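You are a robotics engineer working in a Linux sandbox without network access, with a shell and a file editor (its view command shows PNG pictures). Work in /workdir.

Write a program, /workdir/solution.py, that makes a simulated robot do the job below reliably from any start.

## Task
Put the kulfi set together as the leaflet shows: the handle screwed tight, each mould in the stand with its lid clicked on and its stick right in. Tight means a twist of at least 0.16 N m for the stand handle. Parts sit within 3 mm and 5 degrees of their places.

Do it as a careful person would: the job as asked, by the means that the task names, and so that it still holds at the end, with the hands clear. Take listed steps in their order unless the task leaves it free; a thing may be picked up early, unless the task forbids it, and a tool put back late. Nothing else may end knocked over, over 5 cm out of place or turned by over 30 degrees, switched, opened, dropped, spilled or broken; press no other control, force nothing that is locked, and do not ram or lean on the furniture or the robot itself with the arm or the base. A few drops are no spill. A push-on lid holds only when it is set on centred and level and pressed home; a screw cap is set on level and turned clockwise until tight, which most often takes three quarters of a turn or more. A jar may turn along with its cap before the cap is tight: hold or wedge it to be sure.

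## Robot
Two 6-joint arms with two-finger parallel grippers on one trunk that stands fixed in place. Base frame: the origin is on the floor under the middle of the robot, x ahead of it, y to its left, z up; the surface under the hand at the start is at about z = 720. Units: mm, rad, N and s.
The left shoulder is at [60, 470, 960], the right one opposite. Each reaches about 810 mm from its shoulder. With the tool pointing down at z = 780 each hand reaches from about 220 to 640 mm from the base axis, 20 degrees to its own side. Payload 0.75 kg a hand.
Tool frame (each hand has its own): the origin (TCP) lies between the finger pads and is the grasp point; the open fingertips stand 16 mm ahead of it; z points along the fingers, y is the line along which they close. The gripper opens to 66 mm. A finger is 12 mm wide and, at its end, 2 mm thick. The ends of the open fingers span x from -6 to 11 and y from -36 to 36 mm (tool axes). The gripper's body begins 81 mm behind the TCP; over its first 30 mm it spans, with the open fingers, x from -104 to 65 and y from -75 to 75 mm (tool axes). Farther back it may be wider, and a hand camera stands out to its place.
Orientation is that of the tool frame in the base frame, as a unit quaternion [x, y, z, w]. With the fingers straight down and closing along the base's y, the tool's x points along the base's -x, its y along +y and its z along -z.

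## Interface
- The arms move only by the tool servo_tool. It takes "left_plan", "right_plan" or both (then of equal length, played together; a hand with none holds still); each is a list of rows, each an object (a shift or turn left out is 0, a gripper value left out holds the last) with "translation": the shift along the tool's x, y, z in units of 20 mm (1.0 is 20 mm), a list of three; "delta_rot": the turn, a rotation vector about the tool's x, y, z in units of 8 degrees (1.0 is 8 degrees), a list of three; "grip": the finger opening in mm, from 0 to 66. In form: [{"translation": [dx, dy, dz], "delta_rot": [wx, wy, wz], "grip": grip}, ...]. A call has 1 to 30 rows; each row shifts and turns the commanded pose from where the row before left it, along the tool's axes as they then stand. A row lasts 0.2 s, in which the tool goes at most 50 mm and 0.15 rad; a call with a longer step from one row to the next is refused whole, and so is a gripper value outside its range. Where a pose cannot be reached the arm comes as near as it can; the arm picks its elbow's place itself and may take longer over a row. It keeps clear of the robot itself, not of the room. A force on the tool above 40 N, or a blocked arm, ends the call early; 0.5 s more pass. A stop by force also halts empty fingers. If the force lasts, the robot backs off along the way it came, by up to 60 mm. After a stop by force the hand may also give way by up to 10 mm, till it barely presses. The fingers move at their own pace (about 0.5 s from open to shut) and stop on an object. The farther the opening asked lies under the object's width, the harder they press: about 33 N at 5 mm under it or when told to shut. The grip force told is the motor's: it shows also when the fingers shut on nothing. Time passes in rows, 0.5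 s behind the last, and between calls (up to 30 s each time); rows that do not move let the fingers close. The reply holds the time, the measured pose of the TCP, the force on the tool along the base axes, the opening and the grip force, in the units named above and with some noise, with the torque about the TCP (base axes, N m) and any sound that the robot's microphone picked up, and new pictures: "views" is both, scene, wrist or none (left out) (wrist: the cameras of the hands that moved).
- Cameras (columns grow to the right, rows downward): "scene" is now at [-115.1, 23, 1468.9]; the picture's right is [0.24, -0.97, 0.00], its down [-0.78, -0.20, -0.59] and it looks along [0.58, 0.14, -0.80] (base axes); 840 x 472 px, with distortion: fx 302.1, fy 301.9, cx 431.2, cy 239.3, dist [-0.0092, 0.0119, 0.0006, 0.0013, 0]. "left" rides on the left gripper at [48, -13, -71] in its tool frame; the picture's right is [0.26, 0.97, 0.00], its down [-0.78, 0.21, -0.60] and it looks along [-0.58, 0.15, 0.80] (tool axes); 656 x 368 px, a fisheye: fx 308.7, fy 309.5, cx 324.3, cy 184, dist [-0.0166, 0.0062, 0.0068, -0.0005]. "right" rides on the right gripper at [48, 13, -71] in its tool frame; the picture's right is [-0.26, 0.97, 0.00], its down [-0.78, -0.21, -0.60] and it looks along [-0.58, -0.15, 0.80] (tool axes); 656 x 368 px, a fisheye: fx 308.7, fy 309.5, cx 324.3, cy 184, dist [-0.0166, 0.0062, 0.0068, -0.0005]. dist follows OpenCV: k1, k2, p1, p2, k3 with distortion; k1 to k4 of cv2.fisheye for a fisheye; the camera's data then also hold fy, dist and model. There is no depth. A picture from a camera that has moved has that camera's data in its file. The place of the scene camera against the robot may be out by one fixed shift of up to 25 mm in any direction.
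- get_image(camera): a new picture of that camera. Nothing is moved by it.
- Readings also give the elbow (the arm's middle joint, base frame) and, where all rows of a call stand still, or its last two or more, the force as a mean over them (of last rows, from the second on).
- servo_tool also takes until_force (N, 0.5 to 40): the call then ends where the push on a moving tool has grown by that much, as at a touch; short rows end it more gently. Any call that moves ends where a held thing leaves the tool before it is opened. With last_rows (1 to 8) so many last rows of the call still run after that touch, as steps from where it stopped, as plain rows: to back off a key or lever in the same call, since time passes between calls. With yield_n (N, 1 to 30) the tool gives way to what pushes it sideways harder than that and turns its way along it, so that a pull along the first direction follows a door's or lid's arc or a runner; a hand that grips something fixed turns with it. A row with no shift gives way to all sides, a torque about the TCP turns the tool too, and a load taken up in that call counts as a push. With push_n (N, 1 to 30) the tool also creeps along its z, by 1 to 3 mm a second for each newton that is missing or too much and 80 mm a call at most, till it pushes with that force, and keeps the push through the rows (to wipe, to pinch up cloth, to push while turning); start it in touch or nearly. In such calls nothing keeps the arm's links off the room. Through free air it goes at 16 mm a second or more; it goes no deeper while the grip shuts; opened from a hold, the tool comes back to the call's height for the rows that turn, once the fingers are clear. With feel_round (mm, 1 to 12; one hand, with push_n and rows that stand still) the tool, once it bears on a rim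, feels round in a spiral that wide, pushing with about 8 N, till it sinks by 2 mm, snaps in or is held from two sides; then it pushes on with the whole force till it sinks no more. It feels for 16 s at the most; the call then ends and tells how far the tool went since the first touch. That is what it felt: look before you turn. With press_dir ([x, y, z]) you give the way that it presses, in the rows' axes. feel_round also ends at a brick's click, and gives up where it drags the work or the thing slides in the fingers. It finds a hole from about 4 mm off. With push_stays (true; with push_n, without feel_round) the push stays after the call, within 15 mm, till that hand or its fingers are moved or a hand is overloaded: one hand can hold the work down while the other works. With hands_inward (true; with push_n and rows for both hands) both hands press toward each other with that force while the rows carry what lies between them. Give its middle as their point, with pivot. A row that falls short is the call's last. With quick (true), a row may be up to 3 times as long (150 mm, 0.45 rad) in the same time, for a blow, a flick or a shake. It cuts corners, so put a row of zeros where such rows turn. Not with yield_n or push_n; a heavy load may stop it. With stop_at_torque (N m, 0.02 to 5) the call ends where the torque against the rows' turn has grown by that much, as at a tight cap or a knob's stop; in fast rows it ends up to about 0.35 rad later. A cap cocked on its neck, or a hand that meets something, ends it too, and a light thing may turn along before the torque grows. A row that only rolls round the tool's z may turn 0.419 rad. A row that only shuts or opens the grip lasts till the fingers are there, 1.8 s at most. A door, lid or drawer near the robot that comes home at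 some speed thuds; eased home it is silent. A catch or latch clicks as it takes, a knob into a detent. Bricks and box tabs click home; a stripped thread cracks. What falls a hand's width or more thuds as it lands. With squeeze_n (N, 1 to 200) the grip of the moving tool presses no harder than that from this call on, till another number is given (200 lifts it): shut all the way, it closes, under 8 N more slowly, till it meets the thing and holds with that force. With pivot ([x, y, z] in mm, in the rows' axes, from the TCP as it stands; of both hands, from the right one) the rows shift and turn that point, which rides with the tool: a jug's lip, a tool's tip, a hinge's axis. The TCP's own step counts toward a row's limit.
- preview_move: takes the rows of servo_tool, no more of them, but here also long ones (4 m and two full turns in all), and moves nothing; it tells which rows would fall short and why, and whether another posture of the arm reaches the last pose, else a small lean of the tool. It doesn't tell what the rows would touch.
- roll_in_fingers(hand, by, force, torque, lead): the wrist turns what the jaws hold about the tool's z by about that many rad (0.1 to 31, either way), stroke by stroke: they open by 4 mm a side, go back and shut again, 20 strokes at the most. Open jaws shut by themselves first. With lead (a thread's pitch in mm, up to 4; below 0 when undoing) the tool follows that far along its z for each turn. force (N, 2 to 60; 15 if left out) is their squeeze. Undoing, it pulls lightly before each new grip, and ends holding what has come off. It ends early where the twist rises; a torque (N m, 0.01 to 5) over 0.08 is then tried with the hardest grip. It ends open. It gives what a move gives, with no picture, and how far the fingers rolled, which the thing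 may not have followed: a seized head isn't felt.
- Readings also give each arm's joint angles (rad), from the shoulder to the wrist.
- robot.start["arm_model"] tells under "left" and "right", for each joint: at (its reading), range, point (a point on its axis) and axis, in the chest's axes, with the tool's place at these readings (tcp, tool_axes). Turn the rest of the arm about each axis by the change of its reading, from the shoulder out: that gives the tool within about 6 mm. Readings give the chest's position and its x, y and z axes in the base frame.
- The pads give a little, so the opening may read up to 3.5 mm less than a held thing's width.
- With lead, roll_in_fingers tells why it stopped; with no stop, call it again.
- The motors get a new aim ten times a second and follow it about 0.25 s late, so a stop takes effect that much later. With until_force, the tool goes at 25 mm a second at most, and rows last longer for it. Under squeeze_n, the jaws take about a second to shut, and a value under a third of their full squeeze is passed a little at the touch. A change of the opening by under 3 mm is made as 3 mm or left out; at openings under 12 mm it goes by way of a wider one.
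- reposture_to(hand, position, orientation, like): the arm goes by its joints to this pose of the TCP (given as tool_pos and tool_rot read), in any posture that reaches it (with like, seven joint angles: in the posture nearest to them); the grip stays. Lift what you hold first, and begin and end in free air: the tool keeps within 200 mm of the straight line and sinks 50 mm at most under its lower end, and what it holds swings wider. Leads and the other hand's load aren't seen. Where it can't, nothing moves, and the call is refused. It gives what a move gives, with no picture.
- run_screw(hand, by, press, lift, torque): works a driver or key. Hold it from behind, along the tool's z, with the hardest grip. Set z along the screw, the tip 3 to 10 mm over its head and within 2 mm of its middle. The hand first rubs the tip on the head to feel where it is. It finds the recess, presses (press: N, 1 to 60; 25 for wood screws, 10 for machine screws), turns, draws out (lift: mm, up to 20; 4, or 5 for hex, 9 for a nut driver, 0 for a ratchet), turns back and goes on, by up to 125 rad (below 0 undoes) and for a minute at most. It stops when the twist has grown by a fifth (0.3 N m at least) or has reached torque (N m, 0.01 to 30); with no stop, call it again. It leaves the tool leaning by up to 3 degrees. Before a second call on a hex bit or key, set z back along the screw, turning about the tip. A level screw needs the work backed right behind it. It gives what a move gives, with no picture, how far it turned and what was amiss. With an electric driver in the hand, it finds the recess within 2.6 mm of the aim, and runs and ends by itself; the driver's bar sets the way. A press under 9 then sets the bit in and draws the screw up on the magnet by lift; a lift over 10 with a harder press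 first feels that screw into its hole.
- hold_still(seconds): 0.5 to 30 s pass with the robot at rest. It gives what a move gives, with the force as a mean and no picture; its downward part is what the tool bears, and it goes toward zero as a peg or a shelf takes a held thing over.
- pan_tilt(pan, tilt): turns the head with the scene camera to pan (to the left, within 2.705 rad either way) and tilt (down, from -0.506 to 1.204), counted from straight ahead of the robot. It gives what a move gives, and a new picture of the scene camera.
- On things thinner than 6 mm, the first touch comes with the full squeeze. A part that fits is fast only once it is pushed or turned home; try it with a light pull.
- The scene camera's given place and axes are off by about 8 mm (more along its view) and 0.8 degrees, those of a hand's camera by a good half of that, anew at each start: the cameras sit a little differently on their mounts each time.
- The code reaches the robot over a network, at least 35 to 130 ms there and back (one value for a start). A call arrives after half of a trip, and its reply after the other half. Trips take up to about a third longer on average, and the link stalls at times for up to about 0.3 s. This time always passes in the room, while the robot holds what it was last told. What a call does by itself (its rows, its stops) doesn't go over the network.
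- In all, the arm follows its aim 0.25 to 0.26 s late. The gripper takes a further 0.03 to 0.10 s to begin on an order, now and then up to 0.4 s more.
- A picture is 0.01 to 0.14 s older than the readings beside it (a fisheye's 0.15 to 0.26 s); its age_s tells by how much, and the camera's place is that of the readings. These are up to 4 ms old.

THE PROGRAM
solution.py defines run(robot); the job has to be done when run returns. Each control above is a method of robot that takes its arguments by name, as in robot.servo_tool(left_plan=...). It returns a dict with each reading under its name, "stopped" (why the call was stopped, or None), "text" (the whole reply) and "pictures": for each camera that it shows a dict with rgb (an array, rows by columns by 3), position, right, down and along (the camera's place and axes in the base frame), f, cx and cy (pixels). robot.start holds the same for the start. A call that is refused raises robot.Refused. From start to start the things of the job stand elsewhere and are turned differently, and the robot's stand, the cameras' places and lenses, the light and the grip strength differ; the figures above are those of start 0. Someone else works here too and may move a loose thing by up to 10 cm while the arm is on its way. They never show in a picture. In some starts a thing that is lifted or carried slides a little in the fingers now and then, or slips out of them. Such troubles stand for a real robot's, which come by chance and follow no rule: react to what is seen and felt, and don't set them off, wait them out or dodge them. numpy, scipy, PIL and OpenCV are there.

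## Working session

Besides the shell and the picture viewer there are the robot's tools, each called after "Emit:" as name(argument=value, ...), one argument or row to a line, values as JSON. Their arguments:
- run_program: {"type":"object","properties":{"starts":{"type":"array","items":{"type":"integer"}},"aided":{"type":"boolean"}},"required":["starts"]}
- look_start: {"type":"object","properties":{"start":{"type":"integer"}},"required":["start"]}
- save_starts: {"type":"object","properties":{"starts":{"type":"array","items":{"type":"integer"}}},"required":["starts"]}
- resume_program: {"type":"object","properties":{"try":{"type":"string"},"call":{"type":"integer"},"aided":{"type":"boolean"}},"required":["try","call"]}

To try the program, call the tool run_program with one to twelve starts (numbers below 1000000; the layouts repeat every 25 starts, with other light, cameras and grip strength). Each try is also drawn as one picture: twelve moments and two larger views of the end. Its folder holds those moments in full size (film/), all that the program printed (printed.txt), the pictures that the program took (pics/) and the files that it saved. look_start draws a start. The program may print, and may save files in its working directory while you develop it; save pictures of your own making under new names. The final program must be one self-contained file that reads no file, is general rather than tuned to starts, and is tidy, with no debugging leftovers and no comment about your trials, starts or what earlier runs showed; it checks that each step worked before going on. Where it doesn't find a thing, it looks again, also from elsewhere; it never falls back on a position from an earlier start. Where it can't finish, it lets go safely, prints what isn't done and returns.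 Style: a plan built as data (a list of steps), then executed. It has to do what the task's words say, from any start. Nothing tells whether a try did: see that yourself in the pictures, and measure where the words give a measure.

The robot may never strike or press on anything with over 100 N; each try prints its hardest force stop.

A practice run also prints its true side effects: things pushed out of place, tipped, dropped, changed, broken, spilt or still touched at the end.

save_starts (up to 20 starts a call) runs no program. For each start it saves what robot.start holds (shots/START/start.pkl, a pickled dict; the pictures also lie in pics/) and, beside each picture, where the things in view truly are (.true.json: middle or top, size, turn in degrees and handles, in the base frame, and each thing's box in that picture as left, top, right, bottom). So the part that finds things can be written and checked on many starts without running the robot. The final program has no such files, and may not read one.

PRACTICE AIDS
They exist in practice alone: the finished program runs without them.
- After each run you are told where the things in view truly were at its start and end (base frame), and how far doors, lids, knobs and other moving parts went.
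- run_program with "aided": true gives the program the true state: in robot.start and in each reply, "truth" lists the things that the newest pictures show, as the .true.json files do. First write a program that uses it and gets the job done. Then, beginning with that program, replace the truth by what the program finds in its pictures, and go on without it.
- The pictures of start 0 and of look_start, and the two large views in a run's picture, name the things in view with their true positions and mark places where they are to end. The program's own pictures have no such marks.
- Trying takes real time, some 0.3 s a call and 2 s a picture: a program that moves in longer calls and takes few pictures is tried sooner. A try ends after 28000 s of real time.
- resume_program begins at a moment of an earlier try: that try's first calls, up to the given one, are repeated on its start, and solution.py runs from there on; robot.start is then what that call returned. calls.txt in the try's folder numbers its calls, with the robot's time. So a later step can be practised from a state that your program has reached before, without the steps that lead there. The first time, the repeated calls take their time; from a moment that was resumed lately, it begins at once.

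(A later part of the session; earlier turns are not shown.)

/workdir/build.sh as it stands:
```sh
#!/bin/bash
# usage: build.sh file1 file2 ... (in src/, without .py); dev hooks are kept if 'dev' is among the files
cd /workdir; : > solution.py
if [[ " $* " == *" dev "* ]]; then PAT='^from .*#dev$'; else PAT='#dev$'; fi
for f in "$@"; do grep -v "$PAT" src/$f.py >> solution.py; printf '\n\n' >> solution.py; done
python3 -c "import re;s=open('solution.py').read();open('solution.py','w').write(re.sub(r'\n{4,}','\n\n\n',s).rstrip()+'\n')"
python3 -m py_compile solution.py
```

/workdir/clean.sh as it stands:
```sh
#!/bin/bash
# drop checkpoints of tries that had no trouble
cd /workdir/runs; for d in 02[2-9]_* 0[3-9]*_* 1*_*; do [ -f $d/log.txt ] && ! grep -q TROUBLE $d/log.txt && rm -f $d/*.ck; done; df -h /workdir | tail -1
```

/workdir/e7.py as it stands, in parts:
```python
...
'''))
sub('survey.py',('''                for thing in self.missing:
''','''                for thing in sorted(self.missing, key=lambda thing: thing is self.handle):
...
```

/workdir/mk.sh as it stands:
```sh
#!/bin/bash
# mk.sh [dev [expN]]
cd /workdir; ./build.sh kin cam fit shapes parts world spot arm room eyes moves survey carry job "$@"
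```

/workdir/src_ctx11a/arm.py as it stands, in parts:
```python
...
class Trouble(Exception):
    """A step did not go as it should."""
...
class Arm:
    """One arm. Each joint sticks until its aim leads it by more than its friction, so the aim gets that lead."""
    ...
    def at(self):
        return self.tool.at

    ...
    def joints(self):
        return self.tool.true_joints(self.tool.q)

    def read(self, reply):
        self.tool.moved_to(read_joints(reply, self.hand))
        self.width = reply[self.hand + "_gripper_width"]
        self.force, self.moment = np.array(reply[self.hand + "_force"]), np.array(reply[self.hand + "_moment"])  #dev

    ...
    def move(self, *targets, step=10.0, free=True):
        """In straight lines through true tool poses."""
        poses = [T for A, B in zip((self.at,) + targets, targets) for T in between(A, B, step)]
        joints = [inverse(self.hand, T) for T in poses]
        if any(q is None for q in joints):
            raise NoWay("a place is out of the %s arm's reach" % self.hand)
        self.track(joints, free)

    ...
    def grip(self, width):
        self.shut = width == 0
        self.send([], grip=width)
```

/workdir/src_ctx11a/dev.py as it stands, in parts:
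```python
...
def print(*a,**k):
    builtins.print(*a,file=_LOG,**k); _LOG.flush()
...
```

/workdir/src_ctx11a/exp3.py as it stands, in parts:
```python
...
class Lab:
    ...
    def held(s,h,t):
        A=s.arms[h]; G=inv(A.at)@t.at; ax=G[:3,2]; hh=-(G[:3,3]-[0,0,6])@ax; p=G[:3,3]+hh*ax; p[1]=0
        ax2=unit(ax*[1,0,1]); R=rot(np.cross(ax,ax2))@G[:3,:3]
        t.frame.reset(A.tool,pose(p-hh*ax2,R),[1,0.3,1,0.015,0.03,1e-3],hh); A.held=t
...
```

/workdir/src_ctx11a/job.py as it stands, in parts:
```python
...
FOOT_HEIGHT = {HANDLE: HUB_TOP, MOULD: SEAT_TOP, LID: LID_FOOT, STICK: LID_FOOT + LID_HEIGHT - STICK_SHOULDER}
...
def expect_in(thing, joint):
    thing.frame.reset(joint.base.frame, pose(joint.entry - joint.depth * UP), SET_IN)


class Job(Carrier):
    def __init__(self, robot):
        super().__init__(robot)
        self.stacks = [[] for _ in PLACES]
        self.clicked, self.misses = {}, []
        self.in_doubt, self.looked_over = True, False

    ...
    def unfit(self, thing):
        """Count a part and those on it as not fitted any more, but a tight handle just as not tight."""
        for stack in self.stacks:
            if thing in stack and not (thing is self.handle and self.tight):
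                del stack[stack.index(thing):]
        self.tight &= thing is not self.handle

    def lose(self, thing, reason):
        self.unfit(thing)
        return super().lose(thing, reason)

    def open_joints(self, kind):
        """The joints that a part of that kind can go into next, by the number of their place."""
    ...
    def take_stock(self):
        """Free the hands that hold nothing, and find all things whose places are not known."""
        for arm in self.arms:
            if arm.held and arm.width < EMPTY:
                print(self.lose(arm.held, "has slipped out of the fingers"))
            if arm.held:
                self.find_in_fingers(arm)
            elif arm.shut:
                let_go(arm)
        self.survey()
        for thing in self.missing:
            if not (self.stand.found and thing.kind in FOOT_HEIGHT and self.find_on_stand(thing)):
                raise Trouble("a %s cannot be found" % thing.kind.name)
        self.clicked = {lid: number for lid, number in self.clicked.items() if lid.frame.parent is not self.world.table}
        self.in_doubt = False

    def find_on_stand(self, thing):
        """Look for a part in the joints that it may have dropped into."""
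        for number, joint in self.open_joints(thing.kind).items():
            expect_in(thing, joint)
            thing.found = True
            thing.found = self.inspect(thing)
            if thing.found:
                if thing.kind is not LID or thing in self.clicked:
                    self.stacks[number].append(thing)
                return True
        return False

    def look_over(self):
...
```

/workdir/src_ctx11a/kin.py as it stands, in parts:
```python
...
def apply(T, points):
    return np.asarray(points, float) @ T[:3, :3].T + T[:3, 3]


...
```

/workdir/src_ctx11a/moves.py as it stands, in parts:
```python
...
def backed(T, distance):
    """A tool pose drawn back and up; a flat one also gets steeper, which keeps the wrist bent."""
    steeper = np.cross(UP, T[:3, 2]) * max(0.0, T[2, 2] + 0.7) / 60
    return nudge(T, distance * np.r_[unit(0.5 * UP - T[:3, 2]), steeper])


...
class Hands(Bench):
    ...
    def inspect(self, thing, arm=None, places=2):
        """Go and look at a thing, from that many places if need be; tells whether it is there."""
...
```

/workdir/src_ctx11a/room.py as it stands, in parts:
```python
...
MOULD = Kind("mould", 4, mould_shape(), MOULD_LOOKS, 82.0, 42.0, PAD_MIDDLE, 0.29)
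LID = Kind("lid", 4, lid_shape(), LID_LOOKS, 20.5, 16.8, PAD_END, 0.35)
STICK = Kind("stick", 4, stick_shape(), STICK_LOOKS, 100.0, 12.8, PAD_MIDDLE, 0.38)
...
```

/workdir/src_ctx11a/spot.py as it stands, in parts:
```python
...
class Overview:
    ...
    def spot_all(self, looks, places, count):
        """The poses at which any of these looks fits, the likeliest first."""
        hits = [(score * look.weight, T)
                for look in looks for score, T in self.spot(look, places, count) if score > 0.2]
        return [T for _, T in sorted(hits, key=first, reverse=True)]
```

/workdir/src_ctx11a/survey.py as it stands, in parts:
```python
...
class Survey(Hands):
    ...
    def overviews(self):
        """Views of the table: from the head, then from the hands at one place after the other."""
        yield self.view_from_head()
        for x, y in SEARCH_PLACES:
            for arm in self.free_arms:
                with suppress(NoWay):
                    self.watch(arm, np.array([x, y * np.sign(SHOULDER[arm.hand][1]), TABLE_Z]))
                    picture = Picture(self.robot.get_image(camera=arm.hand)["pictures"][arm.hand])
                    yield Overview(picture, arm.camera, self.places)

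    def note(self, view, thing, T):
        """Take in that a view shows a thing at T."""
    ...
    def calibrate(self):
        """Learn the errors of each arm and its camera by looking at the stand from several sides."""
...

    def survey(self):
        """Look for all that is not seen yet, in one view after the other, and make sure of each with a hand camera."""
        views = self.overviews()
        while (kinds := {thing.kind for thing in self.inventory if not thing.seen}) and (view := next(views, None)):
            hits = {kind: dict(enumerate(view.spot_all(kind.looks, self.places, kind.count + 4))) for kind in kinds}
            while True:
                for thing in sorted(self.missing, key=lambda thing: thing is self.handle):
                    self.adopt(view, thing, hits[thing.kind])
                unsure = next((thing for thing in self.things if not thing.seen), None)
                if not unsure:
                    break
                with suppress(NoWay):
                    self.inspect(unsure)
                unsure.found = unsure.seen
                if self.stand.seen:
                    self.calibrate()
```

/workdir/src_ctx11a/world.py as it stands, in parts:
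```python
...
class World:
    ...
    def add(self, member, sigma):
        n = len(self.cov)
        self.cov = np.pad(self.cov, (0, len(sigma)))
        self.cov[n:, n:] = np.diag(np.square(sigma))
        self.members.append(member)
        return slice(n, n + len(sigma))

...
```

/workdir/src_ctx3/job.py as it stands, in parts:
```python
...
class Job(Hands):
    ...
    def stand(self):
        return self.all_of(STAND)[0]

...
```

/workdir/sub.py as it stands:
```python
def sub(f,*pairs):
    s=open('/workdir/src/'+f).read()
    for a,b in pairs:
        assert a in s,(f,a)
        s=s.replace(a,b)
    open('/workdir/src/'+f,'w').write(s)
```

```bash
cd /workdir && cat > e16.py <<'E'
from sub import sub
sub('job.py',
("""        self.clicked, self.misses = {}, []
""","""        self.clicked, self.lost_at, self.misses = {}, {}, []
"""),
("""        self.unfit(thing)
        return super().lose(thing, reason)
""","""        self.unfit(thing)
        self.lost_at[thing] = thing.at[:3, 3]
        return super().lose(thing, reason)
"""),
("""        self.survey()
        for thing in self.missing:
            if not (self.stand.found and thing.kind in FOOT_HEIGHT and self.find_on_stand(thing)):
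""","""        for thing in self.missing:
            self.find_on_stand(thing, 70.0)
        self.survey()
        for thing in self.missing:
            if not self.find_on_stand(thing, np.inf):
"""),
("""    def find_on_stand(self, thing):
        \"\"\"Look for a part in the joints that it may have dropped into.\"\"\"
        for number, joint in self.open_joints(thing.kind).items():
            expect_in(thing, joint)
            thing.found = True
            thing.found = self.inspect(thing)
            if thing.found:
                if thing.kind is not LID or thing in self.clicked:
                    self.stacks[number].append(thing)
                return True
        return False
""","""    def find_on_stand(self, thing, within):
        \"\"\"Look for a part in the joints that it may have dropped into, that near to where it was lost.\"\"\"
        if not (self.stand.found and thing in self.lost_at):
            return False
        for number, joint in self.open_joints(thing.kind).items():
            if np.linalg.norm((apply(joint.base.at, joint.entry) - self.lost_at[thing])[:2]) < within:
                expect_in(thing, joint)
                if self.verify(thing):
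                    if thing.kind is not LID or thing in self.clicked:
                        self.stacks[number].append(thing)
                    return True
        return False
"""))
sub('survey.py',
("""    def survey(self):
""","""    def verify(self, thing):
        \"\"\"Count a thing as found only if a hand camera that goes to its supposed place sees it.\"\"\"
        thing.found, seen = True, False
        try:
            with suppress(NoWay):
                seen = self.inspect(thing)
        finally:
            thing.found = thing.seen = seen
        if self.stand.seen:
            self.calibrate()
        return seen

    def survey(self):
"""),
("""        while (kinds := {thing.kind for thing in self.inventory if not thing.seen}) and (view := next(views, None)):
            hits = {kind: dict(enumerate(view.spot_all(kind.looks, self.places, kind.count + 4))) for kind in kinds}
""","""        while (sought := [thing for thing in self.inventory if not thing.seen]) and (view := next(views, None)):
            hits = {kind: dict(enumerate(view.spot_all(kind.looks, self.places, kind.count + 4)))
                    for kind in {thing.kind for thing in sought}}
"""),
("""                with suppress(NoWay):
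                    self.inspect(unsure)
                unsure.found = unsure.seen
                if self.stand.seen:
                    self.calibrate()
""","""                self.verify(unsure)
            for thing in sought:
                if view.camera is not self.head and thing.found and thing.kind.support:
                    self.verify(thing)
"""))
E
python3 e16.py
cat > src/exp20.py <<'E'
_lower=Job.lower; _DONE=set()
def lower(J,arm,foot,depth):
    k=arm.held.kind; n=int(J.robot.start['left_tool_pos'][0]*10)
    if k in DROP and k not in _DONE:
        _DONE.add(k); print('PROVOKED',k.name,J.robot.n); arm.grip(arm.width+12); arm.move(backed(arm.at,40)); arm.grip(0)
        raise Trouble('dropped')
    _lower(J,arm,foot,depth)
Job.lower=lower
_plan=make_plan
DROP=(MOULD,LID,STICK)
def make_plan(job): return [_plan(job)[i] for i in (0,1,2,3,4,7,8,11,15)]
E
./mk.sh dev && timeout 500 python3 dry.py 5 | cut -c1-300; ./mk.sh dev exp20; python3 -c "import solution"
```

```text
== 5 cpu 46 robot 904 pics 223
STAND [480. -99.] [-127.28  127.28    0.26] 15.0 ['mould'] | STAND way 24 reach [476, 493] | handle L 24 0.1 all 0.1 | mould L 24 0.0 all 0.4 | mould L 24 0.0 all 0.9 | mould L 24 0.0 all 1.2 | STAND [353.03  28.79] [ -6.47 -24.15   2.09] 15.0 [] | STAND way 12 reach [540, 532] | mould L 24 0.0 all 
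```

```bash
cd /workdir && python3 - <<'E'
from sub import sub
sub('job.py',("self.find_on_stand(thing, 70.0)","self.find_on_stand(thing, 45.0)"))
sub('survey.py',("""        try:
            with suppress(NoWay):
                seen = self.inspect(thing)
        finally:
            thing.found = thing.seen = seen
""","""        with suppress(NoWay):
            seen = self.inspect(thing)
        thing.found = thing.seen = seen
"""))
E
./mk.sh dev exp20; python3 -c "import solution"; sed -n '/def verify/,$p' src/survey.py
```

```text
    def verify(self, thing):
        """Count a thing as found only if a hand camera that goes to its supposed place sees it."""
        thing.found, seen = True, False
        with suppress(NoWay):
            seen = self.inspect(thing)
        thing.found = thing.seen = seen
        if self.stand.seen:
            self.calibrate()
        return seen

    def survey(self):
        """Look for all that is not seen yet, in one view after the other, and make sure of each with a hand camera."""
        views = self.overviews()
        while (sought := [thing for thing in self.inventory if not thing.seen]) and (view := next(views, None)):
            hits = {kind: dict(enumerate(view.spot_all(kind.looks, self.places, kind.count + 4)))
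                    for kind in {thing.kind for thing in sought}}
            while True:
                for thing in sorted(self.missing, key=lambda thing: thing is self.handle):
                    self.adopt(view, thing, hits[thing.kind])
                unsure = next((thing for thing in self.things if not thing.seen), None)
                if not unsure:
                    break
                self.verify(unsure)
            for thing in sought:
                if view.camera is not self.head and thing.found and thing.kind.support:
                    self.verify(thing)
```

Emit:
run_program(
  starts=[130,32,34,61],
  aided=true,
)

```text
start 130: the program ran to its end; ended at 618 s after 367 calls; force stops 0; side effects: none; picture: runs/048_start130/film.png
truly, at the start (base frame, mm): kulfi stand middle [480.0, -99.0, 754.0], turned 149.0 degrees; kulfi mould middle [328.0, -9.0, 765.0], turned -109.0 degrees; kulfi stick middle [636.0, -157.0, 785.0], turned -99.0 degrees; kulfi mould middle [350.0, 145.0, 765.0], turned -166.0 degrees; kulfi stick middle [629.0, -206.0, 785.0], turned -99.0 degrees; kulfi mould middle [509.0, 68.0, 765.0], turned -60.0 degrees; kulfi stick middle [621.0, -255.0, 785.0], turned -99.0 degrees; kulfi mould middle [452.0, 163.0, 765.0], turned 8.0 degrees; kulfi stick middle [612.0, -303.0, 785.0], turned -99.0 degrees; mould lid middle [314.0, -198.0, 731.0], turned -90.0 degrees; mould lid middle [297.0, -321.0, 731.0], turned -102.0 degrees; mould lid middle [378.0, -247.0, 731.0], turned -95.0 degrees; mould lid middle [460.0, -351.0, 731.0], turned -91.0 degrees; stand handle middle [544.0, 146.0, 785.0], turned -75.0 degrees; stick block middle [625.0, -229.0, 740.0], turned -99.0 degrees
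truly, at the end (base frame, mm): kulfi stand middle [350.0, 10.0, 754.0], turned -108.0 degrees; kulfi mould middle [376.0, -44.0, 773.0], turned -77.0 degrees; kulfi stick middle [636.0, -157.0, 785.0], turned -99.0 degrees; kulfi mould middle [350.0, 145.0, 765.0], turned -166.0 degrees; kulfi stick middle [629.0, -206.0, 785.0], turned -99.0 degrees; kulfi mould middle [297.0, -17.0, 773.0], turned -20.0 degrees; kulfi stick middle [621.0, -256.0, 785.0], turned -99.0 degrees; kulfi mould middle [452.0, 163.0, 765.0], turned 8.0 degrees; kulfi stick middle [297.0, -16.0, 811.0], turned -74.0 degrees; mould lid middle [297.0, -17.0, 818.0], turned -103.0 degrees; mould lid middle [297.0, -321.0, 731.0], turned -102.0 degrees; mould lid middle [378.0, -247.0, 731.0], turned -95.0 degrees; mould lid middle [376.0, -44.0, 818.0], turned -14.0 degrees; stand handle middle [350.0, 10.0, 839.0], turned -9.0 degrees
TROUBLE 173 t 319.2 put mould 1 in the stand: dropped
TROUBLE 232 t 408.0 click lid 1 on: dropped
TROUBLE 360 t 605.6 put stick 1 in: dropped
The kulfi set is put together.

start 32: the program ran to its end; ended at 619 s after 359 calls; force stops 0; side effects: none; picture: runs/048_start32/film.png
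truly, at the start (base frame, mm): kulfi stand middle [457.0, -30.0, 754.0], turned -77.0 degrees; kulfi mould middle [414.0, 156.0, 765.0], turned 72.0 degrees; kulfi stick middle [604.0, -166.0, 785.0], turned -98.0 degrees; kulfi mould middle [344.0, 168.0, 765.0], turned -15.0 degrees; kulfi stick middle [597.0, -215.0, 785.0], turned -98.0 degrees; kulfi mould middle [582.0, 155.0, 765.0], turned 43.0 degrees; kulfi stick middle [590.0, -265.0, 785.0], turned -98.0 degrees; kulfi mould middle [393.0, 283.0, 765.0], turned -150.0 degrees; kulfi stick middle [582.0, -313.0, 785.0], turned -98.0 degrees; mould lid middle [341.0, -164.0, 731.0], turned -73.0 degrees; mould lid middle [343.0, -276.0, 731.0], turned -79.0 degrees; mould lid middle [435.0, -213.0, 731.0], turned -92.0 degrees; mould lid middle [500.0, -301.0, 731.0], turned -80.0 degrees; stand handle middle [590.0, 32.0, 785.0], turned -78.0 degrees; stick block middle [593.0, -239.0, 740.0], turned -98.0 degrees
truly, at the end (base frame, mm): kulfi stand middle [371.0, -22.0, 754.0], turned 45.0 degrees; kulfi mould middle [312.0, -22.0, 773.0], turned 128.0 degrees; kulfi stick middle [604.0, -166.0, 785.0], turned -98.0 degrees; kulfi mould middle [344.0, 168.0, 765.0], turned -15.0 degrees; kulfi stick middle [597.0, -216.0, 785.0], turned -98.0 degrees; kulfi mould middle [371.0, -81.0, 773.0], turned 127.0 degrees; kulfi stick middle [590.0, -265.0, 785.0], turned -98.0 degrees; kulfi mould middle [393.0, 283.0, 765.0], turned -150.0 degrees; kulfi stick middle [371.0, -81.0, 811.0], turned -79.0 degrees; mould lid middle [341.0, -164.0, 731.0], turned -73.0 degrees; mould lid middle [312.0, -22.0, 818.0], turned -113.0 degrees; mould lid middle [371.0, -81.0, 818.0], turned -44.0 degrees; mould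 lid middle [500.0, -301.0, 731.0], turned -80.0 degrees; stand handle middle [371.0, -22.0, 839.0], turned 59.0 degrees; stick block middle [593.0, -239.0, 740.0], turned -98.0 degrees; leaflet middle [776.0, -96.0, 853.0], turned -90.0 degrees
TROUBLE 155 t 308.3 put mould 1 in the stand: dropped
TROUBLE 247 t 454.1 click lid 1 on: dropped
TROUBLE 350 t 604.7 put stick 1 in: dropped
The kulfi set is put together.

start 34: the program ran to its end; ended at 610 s after 357 calls; force stops 0; side effects: none; picture: runs/048_start34/film.png
truly, at the start (base frame, mm): kulfi stand middle [454.0, -2.0, 754.0], turned 69.0 degrees; kulfi mould middle [302.0, 48.0, 765.0], turned -20.0 degrees; kulfi stick middle [604.0, -204.0, 785.0], turned -102.0 degrees; kulfi mould middle [316.0, 309.0, 765.0], turned -141.0 degrees; kulfi stick middle [594.0, -253.0, 785.0], turned -102.0 degrees; kulfi mould middle [317.0, 168.0, 765.0], turned -87.0 degrees; kulfi stick middle [583.0, -302.0, 785.0], turned -102.0 degrees; kulfi mould middle [508.0, 326.0, 765.0], turned -24.0 degrees; kulfi stick middle [571.0, -349.0, 785.0], turned -102.0 degrees; mould lid middle [302.0, -81.0, 731.0], turned -94.0 degrees; mould lid middle [255.0, -192.0, 731.0], turned -100.0 degrees; mould lid middle [421.0, -146.0, 731.0], turned -108.0 degrees; mould lid middle [361.0, -297.0, 731.0], turned -101.0 degrees; stand handle middle [508.0, 188.0, 785.0], turned -85.0 degrees; stick block middle [588.0, -276.0, 740.0], turned -102.0 degrees
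truly, at the end (base frame, mm): kulfi stand middle [413.0, 69.0, 754.0], turned 82.0 degrees; kulfi mould middle [366.0, 33.0, 773.0], turned -24.0 degrees; kulfi stick middle [603.0, -204.0, 785.0], turned -103.0 degrees; kulfi mould middle [316.0, 309.0, 765.0], turned -141.0 degrees; kulfi stick middle [594.0, -253.0, 785.0], turned -103.0 degrees; kulfi mould middle [317.0, 168.0, 765.0], turned -87.0 degrees; kulfi stick middle [583.0, -302.0, 785.0], turned -103.0 degrees; kulfi mould middle [377.0, 116.0, 773.0], turned -49.0 degrees; kulfi stick middle [366.0, 33.0, 811.0], turned -73.0 degrees; mould lid middle [366.0, 33.0, 818.0], turned -79.0 degrees; mould lid middle [255.0, -192.0, 731.0], turned -100.0 degrees; mould lid middle [377.0, 116.0, 818.0], turned -140.0 degrees; mould lid middle [361.0, -297.0, 731.0], turned -101.0 degrees; stand handle middle [413.0, 69.0, 839.0], turned -101.0 degrees
TROUBLE 68 t 121.4 set the handle on the stand: the handle does not go in
TROUBLE 184 t 328.0 put mould 1 in the stand: dropped
TROUBLE 246 t 428.0 click lid 1 on: dropped
TROUBLE 345 t 577.4 put stick 1 in: dropped
The kulfi set is put together.

start 61: the program ran to its end; ended at 510 s after 302 calls; force stops 0; side effects: none; picture: runs/048_start61/film.png
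truly, at the start (base frame, mm): kulfi stand middle [427.0, 50.0, 754.0], turned -16.0 degrees; kulfi mould middle [297.0, 171.0, 765.0], turned -174.0 degrees; kulfi stick middle [690.0, -51.0, 785.0], turned -93.0 degrees; kulfi mould middle [409.0, 226.0, 765.0], turned -62.0 degrees; kulfi stick middle [687.0, -101.0, 785.0], turned -93.0 degrees; kulfi mould middle [593.0, 120.0, 765.0], turned 179.0 degrees; kulfi stick middle [684.0, -151.0, 785.0], turned -93.0 degrees; kulfi mould middle [496.0, 313.0, 765.0], turned -121.0 degrees; kulfi stick middle [679.0, -200.0, 785.0], turned -93.0 degrees; mould lid middle [356.0, -162.0, 731.0], turned -83.0 degrees; mould lid middle [417.0, -255.0, 731.0], turned -81.0 degrees; mould lid middle [427.0, -121.0, 731.0], turned -103.0 degrees; mould lid middle [511.0, -250.0, 731.0], turned -115.0 degrees; stand handle middle [551.0, 196.0, 785.0], turned -117.0 degrees; stick block middle [685.0, -125.0, 740.0], turned -93.0 degrees
truly, at the end (base frame, mm): kulfi stand middle [426.0, 50.0, 754.0], turned -16.0 degrees; kulfi mould middle [297.0, 171.0, 765.0], turned -174.0 degrees; kulfi stick middle [690.0, -52.0, 785.0], turned -94.0 degrees; kulfi mould middle [409.0, 226.0, 765.0], turned -62.0 degrees; kulfi stick middle [688.0, -102.0, 785.0], turned -94.0 degrees; kulfi mould middle [397.0, 101.0, 773.0], turned 162.0 degrees; kulfi stick middle [684.0, -152.0, 785.0], turned -94.0 degrees; kulfi mould middle [375.0, 21.0, 773.0], turned -96.0 degrees; kulfi stick middle [375.0, 21.0, 811.0], turned -76.0 degrees; mould lid middle [356.0, -162.0, 731.0], turned -83.0 degrees; mould lid middle [417.0, -255.0, 731.0], turned -81.0 degrees; mould lid middle [397.0, 101.0, 818.0], turned -155.0 degrees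; mould lid middle [375.0, 21.0, 818.0], turned -82.0 degrees; stand handle middle [426.0, 50.0, 839.0], turned -136.0 degrees; stick block middle [685.0, -125.0, 740.0], turned -94.0 degrees
TROUBLE 131 t 244.9 put mould 1 in the stand: dropped
TROUBLE 193 t 343.7 click lid 1 on: dropped
TROUBLE 296 t 500.4 put stick 1 in: dropped
The kulfi set is put together.
```

```bash
cd /workdir; ./clean.sh; cat > src/exp21.py <<'E'
_track=Arm.track; _DONE=set()
def track(A,joints,free=True):
    t=A.held
    if t and t.kind is LID and t not in _DONE and sys._getframe(1).f_code.co_name=='travel':
        _DONE.add(t); rng=np.random.default_rng(A.robot.n); k=rng.integers(1,len(joints)+1)
        _track(A,joints[:k],free); print('TROUBLE PROVOKED',t.at[:3,3].round(),k,len(joints)); A.grip(A.width+12); A.grip(0)
        raise Trouble('dropped')
    _track(A,joints,free)
Arm.track=track
_plan=make_plan
def make_plan(job): return _plan(job)[:11]
def run(robot):
    try: _run(robot)
    finally:
        L=open('log.txt').read().split('\n')
        builtins.print('\n'.join([l[:110] for l in L if l.startswith(('TROUBLE','Not done','The kulfi')) and 'dropped' not in l][:8]))
E
./mk.sh dev exp21; python3 -c "import solution"
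```

```text
/dev/vda        252G   27G   55G  33% /
```

Emit:
run_program(
  starts=[27,33,35,37,40,42],
  aided=true,
)

```text
start 27: the program ran to its end; ended at 1157 s after 594 calls; force stops 0; side effects: none; picture: runs/049_start27/film.png
truly, at the start (base frame, mm): kulfi stand middle [489.0, -39.0, 754.0], turned 45.0 degrees; kulfi mould middle [306.0, 56.0, 765.0], turned 157.0 degrees; kulfi stick middle [506.0, -232.0, 785.0], turned -76.0 degrees; kulfi mould middle [401.0, 279.0, 765.0], turned 91.0 degrees; kulfi stick middle [518.0, -280.0, 785.0], turned -76.0 degrees; kulfi mould middle [357.0, 114.0, 765.0], turned 83.0 degrees; kulfi stick middle [530.0, -329.0, 785.0], turned -76.0 degrees; kulfi mould middle [505.0, 214.0, 765.0], turned 108.0 degrees; kulfi stick middle [539.0, -377.0, 785.0], turned -76.0 degrees; mould lid middle [292.0, -109.0, 731.0], turned -96.0 degrees; mould lid middle [259.0, -195.0, 731.0], turned -95.0 degrees; mould lid middle [361.0, -182.0, 731.0], turned -86.0 degrees; mould lid middle [344.0, -273.0, 731.0], turned -80.0 degrees; stand handle middle [551.0, 118.0, 785.0], turned -129.0 degrees; stick block middle [523.0, -303.0, 740.0], turned -76.0 degrees
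truly, at the end (base frame, mm): kulfi stand middle [378.0, 25.0, 754.0], turned -150.0 degrees; kulfi mould middle [436.0, 10.0, 773.0], turned -156.0 degrees; kulfi stick middle [506.0, -232.0, 785.0], turned -76.0 degrees; kulfi mould middle [393.0, 83.0, 773.0], turned 102.0 degrees; kulfi stick middle [518.0, -280.0, 785.0], turned -76.0 degrees; kulfi mould middle [320.0, 40.0, 773.0], turned 144.0 degrees; kulfi stick middle [530.0, -329.0, 785.0], turned -76.0 degrees; kulfi mould middle [362.0, -32.0, 773.0], turned -174.0 degrees; kulfi stick middle [539.0, -377.0, 785.0], turned -76.0 degrees; mould lid middle [259.0, -195.0, 731.0], turned -95.0 degrees; mould lid middle [361.0, -182.0, 731.0], turned -86.0 degrees; mould lid middle [362.0, -32.0, 818.0], turned -116.0 degrees; stand handle middle [378.0, 25.0, 839.0], turned -28.0 degrees; stick block middle [523.0, -303.0, 740.0], turned -76.0 degrees
TROUBLE PROVOKED [ 404. -139.  831.] 10 18
TROUBLE PROVOKED [214.  27. 888.] 16 24
TROUBLE 448 t 811.1 find all the parts: a lid cannot be found
TROUBLE 495 t 918.7 find all the parts: a lid cannot be found
TROUBLE 543 t 1030.9 find all the parts: a lid cannot be found
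TROUBLE 591 t 1146.8 find all the parts: a lid cannot be found
Not done: find all the parts; click lid 2 on; click lid 3 on; click lid 4 on

start 33: the program ran to its end; ended at 929 s after 552 calls; force stops 0; side effects: none; picture: runs/049_start33/film.png
truly, at the start (base frame, mm): kulfi stand middle [451.0, 64.0, 754.0], turned -119.0 degrees; kulfi mould middle [391.0, 223.0, 765.0], turned -103.0 degrees; kulfi stick middle [589.0, -80.0, 785.0], turned -95.0 degrees; kulfi mould middle [385.0, 317.0, 765.0], turned -26.0 degrees; kulfi stick middle [585.0, -130.0, 785.0], turned -95.0 degrees; kulfi mould middle [559.0, 193.0, 765.0], turned -130.0 degrees; kulfi stick middle [580.0, -180.0, 785.0], turned -95.0 degrees; kulfi mould middle [460.0, 215.0, 765.0], turned 98.0 degrees; kulfi stick middle [574.0, -228.0, 785.0], turned -95.0 degrees; mould lid middle [313.0, -77.0, 731.0], turned -137.0 degrees; mould lid middle [289.0, -191.0, 731.0], turned -100.0 degrees; mould lid middle [433.0, -82.0, 731.0], turned -137.0 degrees; mould lid middle [389.0, -223.0, 731.0], turned -117.0 degrees; stand handle middle [630.0, 215.0, 785.0], turned -137.0 degrees; stick block middle [582.0, -153.0, 740.0], turned -95.0 degrees
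truly, at the end (base frame, mm): kulfi stand middle [370.0, -6.0, 754.0], turned -61.0 degrees; kulfi mould middle [427.0, -23.0, 773.0], turned 180.0 degrees; kulfi stick middle [589.0, -80.0, 785.0], turned -95.0 degrees; kulfi mould middle [386.0, 52.0, 773.0], turned -157.0 degrees; kulfi stick middle [585.0, -130.0, 785.0], turned -95.0 degrees; kulfi mould middle [313.0, 10.0, 773.0], turned -97.0 degrees; kulfi stick middle [580.0, -180.0, 785.0], turned -95.0 degrees; kulfi mould middle [354.0, -64.0, 773.0], turned 121.0 degrees; kulfi stick middle [574.0, -228.0, 785.0], turned -95.0 degrees; mould lid middle [386.0, 52.0, 818.0], turned -153.0 degrees; mould lid middle [354.0, -64.0, 818.0], turned 28.0 degrees; mould lid middle [427.0, -23.0, 818.0], turned -42.0 degrees; mould lid middle [313.0, 10.0, 818.0], turned 120.0 degrees; stand handle middle [370.0, -6.0, 839.0], turned -101.0 degrees; stick block middle [582.0, -153.0, 740.0], turned -95.0 degrees
TROUBLE PROVOKED [448. 145. 912.] 18 22
TROUBLE PROVOKED [417.  31. 838.] 13 14
TROUBLE PROVOKED [ 440. -129.  795.] 8 21
TROUBLE PROVOKED [359. -61. 838.] 15 15
The kulfi set is put together.

start 35: the program ran to its end; ended at 1186 s after 581 calls; force stops 0; side effects: none; picture: runs/049_start35/film.png
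truly, at the start (base frame, mm): kulfi stand middle [487.0, -18.0, 754.0], turned -11.0 degrees; kulfi mould middle [310.0, 49.0, 765.0], turned -3.0 degrees; kulfi stick middle [605.0, -247.0, 785.0], turned -82.0 degrees; kulfi mould middle [408.0, 252.0, 765.0], turned 31.0 degrees; kulfi stick middle [613.0, -296.0, 785.0], turned -82.0 degrees; kulfi mould middle [464.0, 107.0, 765.0], turned -102.0 degrees; kulfi stick middle [620.0, -346.0, 785.0], turned -82.0 degrees; kulfi mould middle [484.0, 171.0, 765.0], turned 2.0 degrees; kulfi stick middle [625.0, -395.0, 785.0], turned -82.0 degrees; mould lid middle [336.0, -202.0, 731.0], turned -114.0 degrees; mould lid middle [339.0, -299.0, 731.0], turned -109.0 degrees; mould lid middle [414.0, -185.0, 731.0], turned -106.0 degrees; mould lid middle [431.0, -280.0, 731.0], turned -84.0 degrees; stand handle middle [653.0, 81.0, 785.0], turned -119.0 degrees; stick block middle [616.0, -320.0, 740.0], turned -82.0 degrees; leaflet middle [801.0, -197.0, 853.0], turned -88.0 degrees
truly, at the end (base frame, mm): kulfi stand middle [342.0, -13.0, 754.0], turned 119.0 degrees; kulfi mould middle [400.0, -28.0, 776.0], turned 148.0 degrees; kulfi stick middle [605.0, -247.0, 785.0], turned -82.0 degrees; kulfi mould middle [360.0, 44.0, 776.0], turned -121.0 degrees; kulfi stick middle [613.0, -296.0, 785.0], turned -82.0 degrees; kulfi mould middle [285.0, 3.0, 773.0], turned -58.0 degrees; kulfi stick middle [620.0, -346.0, 785.0], turned -82.0 degrees; kulfi mould middle [328.0, -71.0, 776.0], turned 88.0 degrees; kulfi stick middle [625.0, -395.0, 785.0], turned -82.0 degrees; mould lid middle [336.0, -202.0, 731.0], turned -114.0 degrees; mould lid middle [339.0, -299.0, 731.0], turned -109.0 degrees; mould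 lid middle [390.0, -154.0, 731.0], turned -104.0 degrees; mould lid middle [364.0, -114.0, 732.0], turned 62.0 degrees; stand handle middle [342.0, -13.0, 839.0], turned -16.0 degrees
TROUBLE PROVOKED [ 399. -157.  776.] 2 11
TROUBLE PROVOKED [355. -94. 839.] 12 15
TROUBLE 406 t 753.9 find all the parts: a lid cannot be found
TROUBLE 463 t 890.8 find all the parts: a lid cannot be found
TROUBLE 520 t 1030.0 find all the parts: a lid cannot be found
TROUBLE 578 t 1172.9 find all the parts: a lid cannot be found
Not done: find all the parts; click lid 1 on; click lid 2 on; click lid 3 on; click lid 4 on

start 37: the program ran to its end; ended at 1481 s after 890 calls; force stops 0; side effects: none; picture: runs/049_start37/film.png
truly, at the start (base frame, mm): kulfi stand middle [481.0, 12.0, 754.0], turned -42.0 degrees; kulfi mould middle [309.0, 133.0, 765.0], turned -151.0 degrees; kulfi stick middle [692.0, -137.0, 785.0], turned -90.0 degrees; kulfi mould middle [358.0, 239.0, 765.0], turned -163.0 degrees; kulfi stick middle [693.0, -187.0, 785.0], turned -90.0 degrees; kulfi mould middle [576.0, 225.0, 765.0], turned -107.0 degrees; kulfi stick middle [693.0, -237.0, 785.0], turned -90.0 degrees; kulfi mould middle [499.0, 340.0, 765.0], turned 44.0 degrees; kulfi stick middle [691.0, -286.0, 785.0], turned -90.0 degrees; mould lid middle [317.0, -31.0, 731.0], turned -87.0 degrees; mould lid middle [381.0, -201.0, 731.0], turned -106.0 degrees; mould lid middle [551.0, -143.0, 731.0], turned -75.0 degrees; mould lid middle [481.0, -225.0, 731.0], turned -68.0 degrees; stand handle middle [483.0, 263.0, 785.0], turned -111.0 degrees; stick block middle [692.0, -211.0, 740.0], turned -90.0 degrees
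truly, at the end (base frame, mm): kulfi stand middle [347.0, 1.0, 754.0], turned -62.0 degrees; kulfi mould middle [291.0, 18.0, 773.0], turned 104.0 degrees; kulfi stick middle [692.0, -137.0, 785.0], turned -90.0 degrees; kulfi mould middle [330.0, -56.0, 773.0], turned -21.0 degrees; kulfi stick middle [693.0, -187.0, 785.0], turned -90.0 degrees; kulfi mould middle [364.0, 58.0, 773.0], turned 150.0 degrees; kulfi stick middle [693.0, -237.0, 785.0], turned -90.0 degrees; kulfi mould middle [404.0, -17.0, 773.0], turned -92.0 degrees; kulfi stick middle [691.0, -286.0, 785.0], turned -90.0 degrees; mould lid middle [291.0, 18.0, 818.0], turned -47.0 degrees; mould lid middle [364.0, 58.0, 818.0], turned -167.0 degrees; mould lid middle [330.0, -56.0, 818.0], turned 59.0 degrees; mould lid middle [404.0, -17.0, 818.0], turned -96.0 degrees; stand handle middle [347.0, 1.0, 839.0], turned -179.0 degrees
TROUBLE PROVOKED [366. 137. 843.] 17 21
TROUBLE 372 t 664.6 find all the parts: a lid cannot be found
TROUBLE PROVOKED [515. -82. 827.] 4 13
TROUBLE 443 t 795.7 click lid 1 on: the lid does not go in
TROUBLE 447 t 799.8 click lid 1 on: stopped in row 9 (right hand): the held thing left the tool; the commanded
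TROUBLE PROVOKED [448. -12. 845.] 15 19
TROUBLE 550 t 983.6 click lid 2 on: the lid does not go in
TROUBLE 564 t 999.2 click lid 2 on: the lid does not go in

start 40: the program ran to its end; ended at 1080 s after 650 calls; force stops 0; side effects: none; picture: runs/049_start40/film.png
truly, at the start (base frame, mm): kulfi stand middle [465.0, -92.0, 754.0], turned -80.0 degrees; kulfi mould middle [304.0, -31.0, 765.0], turned -114.0 degrees; kulfi stick middle [543.0, -269.0, 785.0], turned -76.0 degrees; kulfi mould middle [403.0, 66.0, 765.0], turned -96.0 degrees; kulfi stick middle [554.0, -318.0, 785.0], turned -76.0 degrees; kulfi mould middle [579.0, 32.0, 765.0], turned 1.0 degrees; kulfi stick middle [566.0, -367.0, 785.0], turned -76.0 degrees; kulfi mould middle [577.0, 187.0, 765.0], turned 105.0 degrees; kulfi stick middle [576.0, -415.0, 785.0], turned -76.0 degrees; mould lid middle [277.0, -183.0, 731.0], turned -121.0 degrees; mould lid middle [302.0, -318.0, 731.0], turned -53.0 degrees; mould lid middle [457.0, -224.0, 731.0], turned -104.0 degrees; mould lid middle [392.0, -349.0, 731.0], turned -84.0 degrees; stand handle middle [445.0, 129.0, 785.0], turned -69.0 degrees; stick block middle [560.0, -341.0, 740.0], turned -76.0 degrees
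truly, at the end (base frame, mm): kulfi stand middle [343.0, 3.0, 754.0], turned -118.0 degrees; kulfi mould middle [325.0, 60.0, 773.0], turned -130.0 degrees; kulfi stick middle [543.0, -269.0, 785.0], turned -76.0 degrees; kulfi mould middle [286.0, -14.0, 773.0], turned -102.0 degrees; kulfi stick middle [554.0, -318.0, 785.0], turned -76.0 degrees; kulfi mould middle [399.0, 21.0, 773.0], turned -147.0 degrees; kulfi stick middle [566.0, -367.0, 785.0], turned -76.0 degrees; kulfi mould middle [360.0, -54.0, 773.0], turned -82.0 degrees; kulfi stick middle [576.0, -415.0, 785.0], turned -76.0 degrees; mould lid middle [399.0, 21.0, 818.0], turned 16.0 degrees; mould lid middle [360.0, -54.0, 818.0], turned 69.0 degrees; mould lid middle [325.0, 60.0, 818.0], turned -155.0 degrees; mould lid middle [286.0, -14.0, 818.0], turned -53.0 degrees; stand handle middle [343.0, 3.0, 839.0], turned -145.0 degrees; stick block middle [560.0, -341.0, 740.0], turned -76.0 degrees; leaflet middle [795.0, -70.0, 853.0], turned -82.0 degrees
TROUBLE 75 t 136.8 set the handle on the stand: the handle does not go in
TROUBLE 218 t 394.6 put mould 1 in the stand: the mould does not go in
TROUBLE PROVOKED [ 438. -124.  810.] 5 13
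TROUBLE PROVOKED [ 278. -185.  788.] 3 29
TROUBLE PROVOKED [ 418. -233.  795.] 7 19
TROUBLE PROVOKED [ 315. -307.  749.] 1 21
The kulfi set is put together.

start 42: the program ran to its end; ended at 1539 s after 797 calls; force stops 0; side effects: none; picture: runs/049_start42/film.png
truly, at the start (base frame, mm): kulfi stand middle [489.0, 58.0, 754.0], turned 101.0 degrees; kulfi mould middle [371.0, 225.0, 765.0], turned -93.0 degrees; kulfi stick middle [623.0, -138.0, 785.0], turned -125.0 degrees; kulfi mould middle [575.0, 363.0, 765.0], turned -106.0 degrees; kulfi stick middle [594.0, -179.0, 785.0], turned -125.0 degrees; kulfi mould middle [467.0, 202.0, 765.0], turned 70.0 degrees; kulfi stick middle [565.0, -220.0, 785.0], turned -125.0 degrees; kulfi mould middle [676.0, 186.0, 765.0], turned 84.0 degrees; kulfi stick middle [536.0, -258.0, 785.0], turned -125.0 degrees; mould lid middle [342.0, -151.0, 731.0], turned -120.0 degrees; mould lid middle [316.0, -290.0, 731.0], turned -106.0 degrees; mould lid middle [445.0, -162.0, 731.0], turned -83.0 degrees; mould lid middle [445.0, -242.0, 731.0], turned -67.0 degrees; stand handle middle [628.0, 75.0, 785.0], turned -101.0 degrees; stick block middle [580.0, -198.0, 740.0], turned -125.0 degrees
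truly, at the end (base frame, mm): 
TROUBLE 40 t 84.0 set the handle on the stand: stopped in row 10 (left hand): the held thing left the tool; th
TROUBLE PROVOKED [335.  -9. 842.] 9 13
TROUBLE PROVOKED [297.  38. 840.] 16 17
TROUBLE PROVOKED [ 331. -100.  789.] 3 16
TROUBLE 452 t 766.0 click lid 2 on: stopped in row 14 (right hand): the held thing left the tool; the commande
TROUBLE 527 t 934.3 find all the parts: a lid cannot be found
TROUBLE 605 t 1093.1 click lid 3 on: the lid is not where it was
TROUBLE 672 t 1240.2 find all the parts: a lid cannot be found
```

```bash
cd /workdir; grep -n -E "TROUBLE|Not done|The kulfi|spot lid|FITTED lid" runs/049_start42/log.txt | cut -c1-165 | tail -32; echo; grep -E "spot lid" runs/049_start35/log.txt | tail -3 | cut -c1-150
```

```text
382:  spot lid 1 None
383:  spot lid 1 None
386:  spot lid 0 None
415:FITTED lid 3 [ 0.34  0.14 -0.12] [-0.    0.01] t 1087.0
419:TROUBLE 605 t 1093.1 click lid 3 on: the lid is not where it was
421:  spot lid 1 None
425:  spot lid 1 None
428:  spot lid 1 None
429:  spot lid 2 None
432:  spot lid 1 None
435:  spot lid 1 None
438:  spot lid 0 None
439:  spot lid 1 None
444:TROUBLE 672 t 1240.2 find all the parts: a lid cannot be found
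446:  spot lid 0 None
449:  spot lid 1 None
452:  spot lid 1 None
453:  spot lid 2 None
454:  spot lid 1 None
457:  spot lid 1 None
460:  spot lid 0 None
461:  spot lid 2 None
466:TROUBLE 732 t 1378.6 find all the parts: a lid cannot be found
468:  spot lid 1 None
471:  spot lid 1 None
474:  spot lid 1 None
475:  spot lid 1 None
478:  spot lid 0 None
481:  spot lid 1 None
484:  spot lid 0 None
489:TROUBLE 794 t 1526.5 find all the parts: a lid cannot be found
491:Not done: find all the parts; click lid 3 on; click lid 4 on

  spot lid 3 ('TRUE', [364.0, -114.0, 732.0], 62.0, 174, [718.0, 746.0], 'est', [378.0, -102.0, 731.0], 0.0)
  spot lid 0 ('TRUE', [364.0, -114.0, 732.0], 62.0, 174, [718.0, 746.0], 'est', [370.0, -108.0, 731.0], 0.0)
  spot lid 0 ('TRUE', [364.0, -114.0, 732.0], 62.0, 174, [718.0, 746.0], 'est', [354.0, -108.0, 731.0], 0.0)
```

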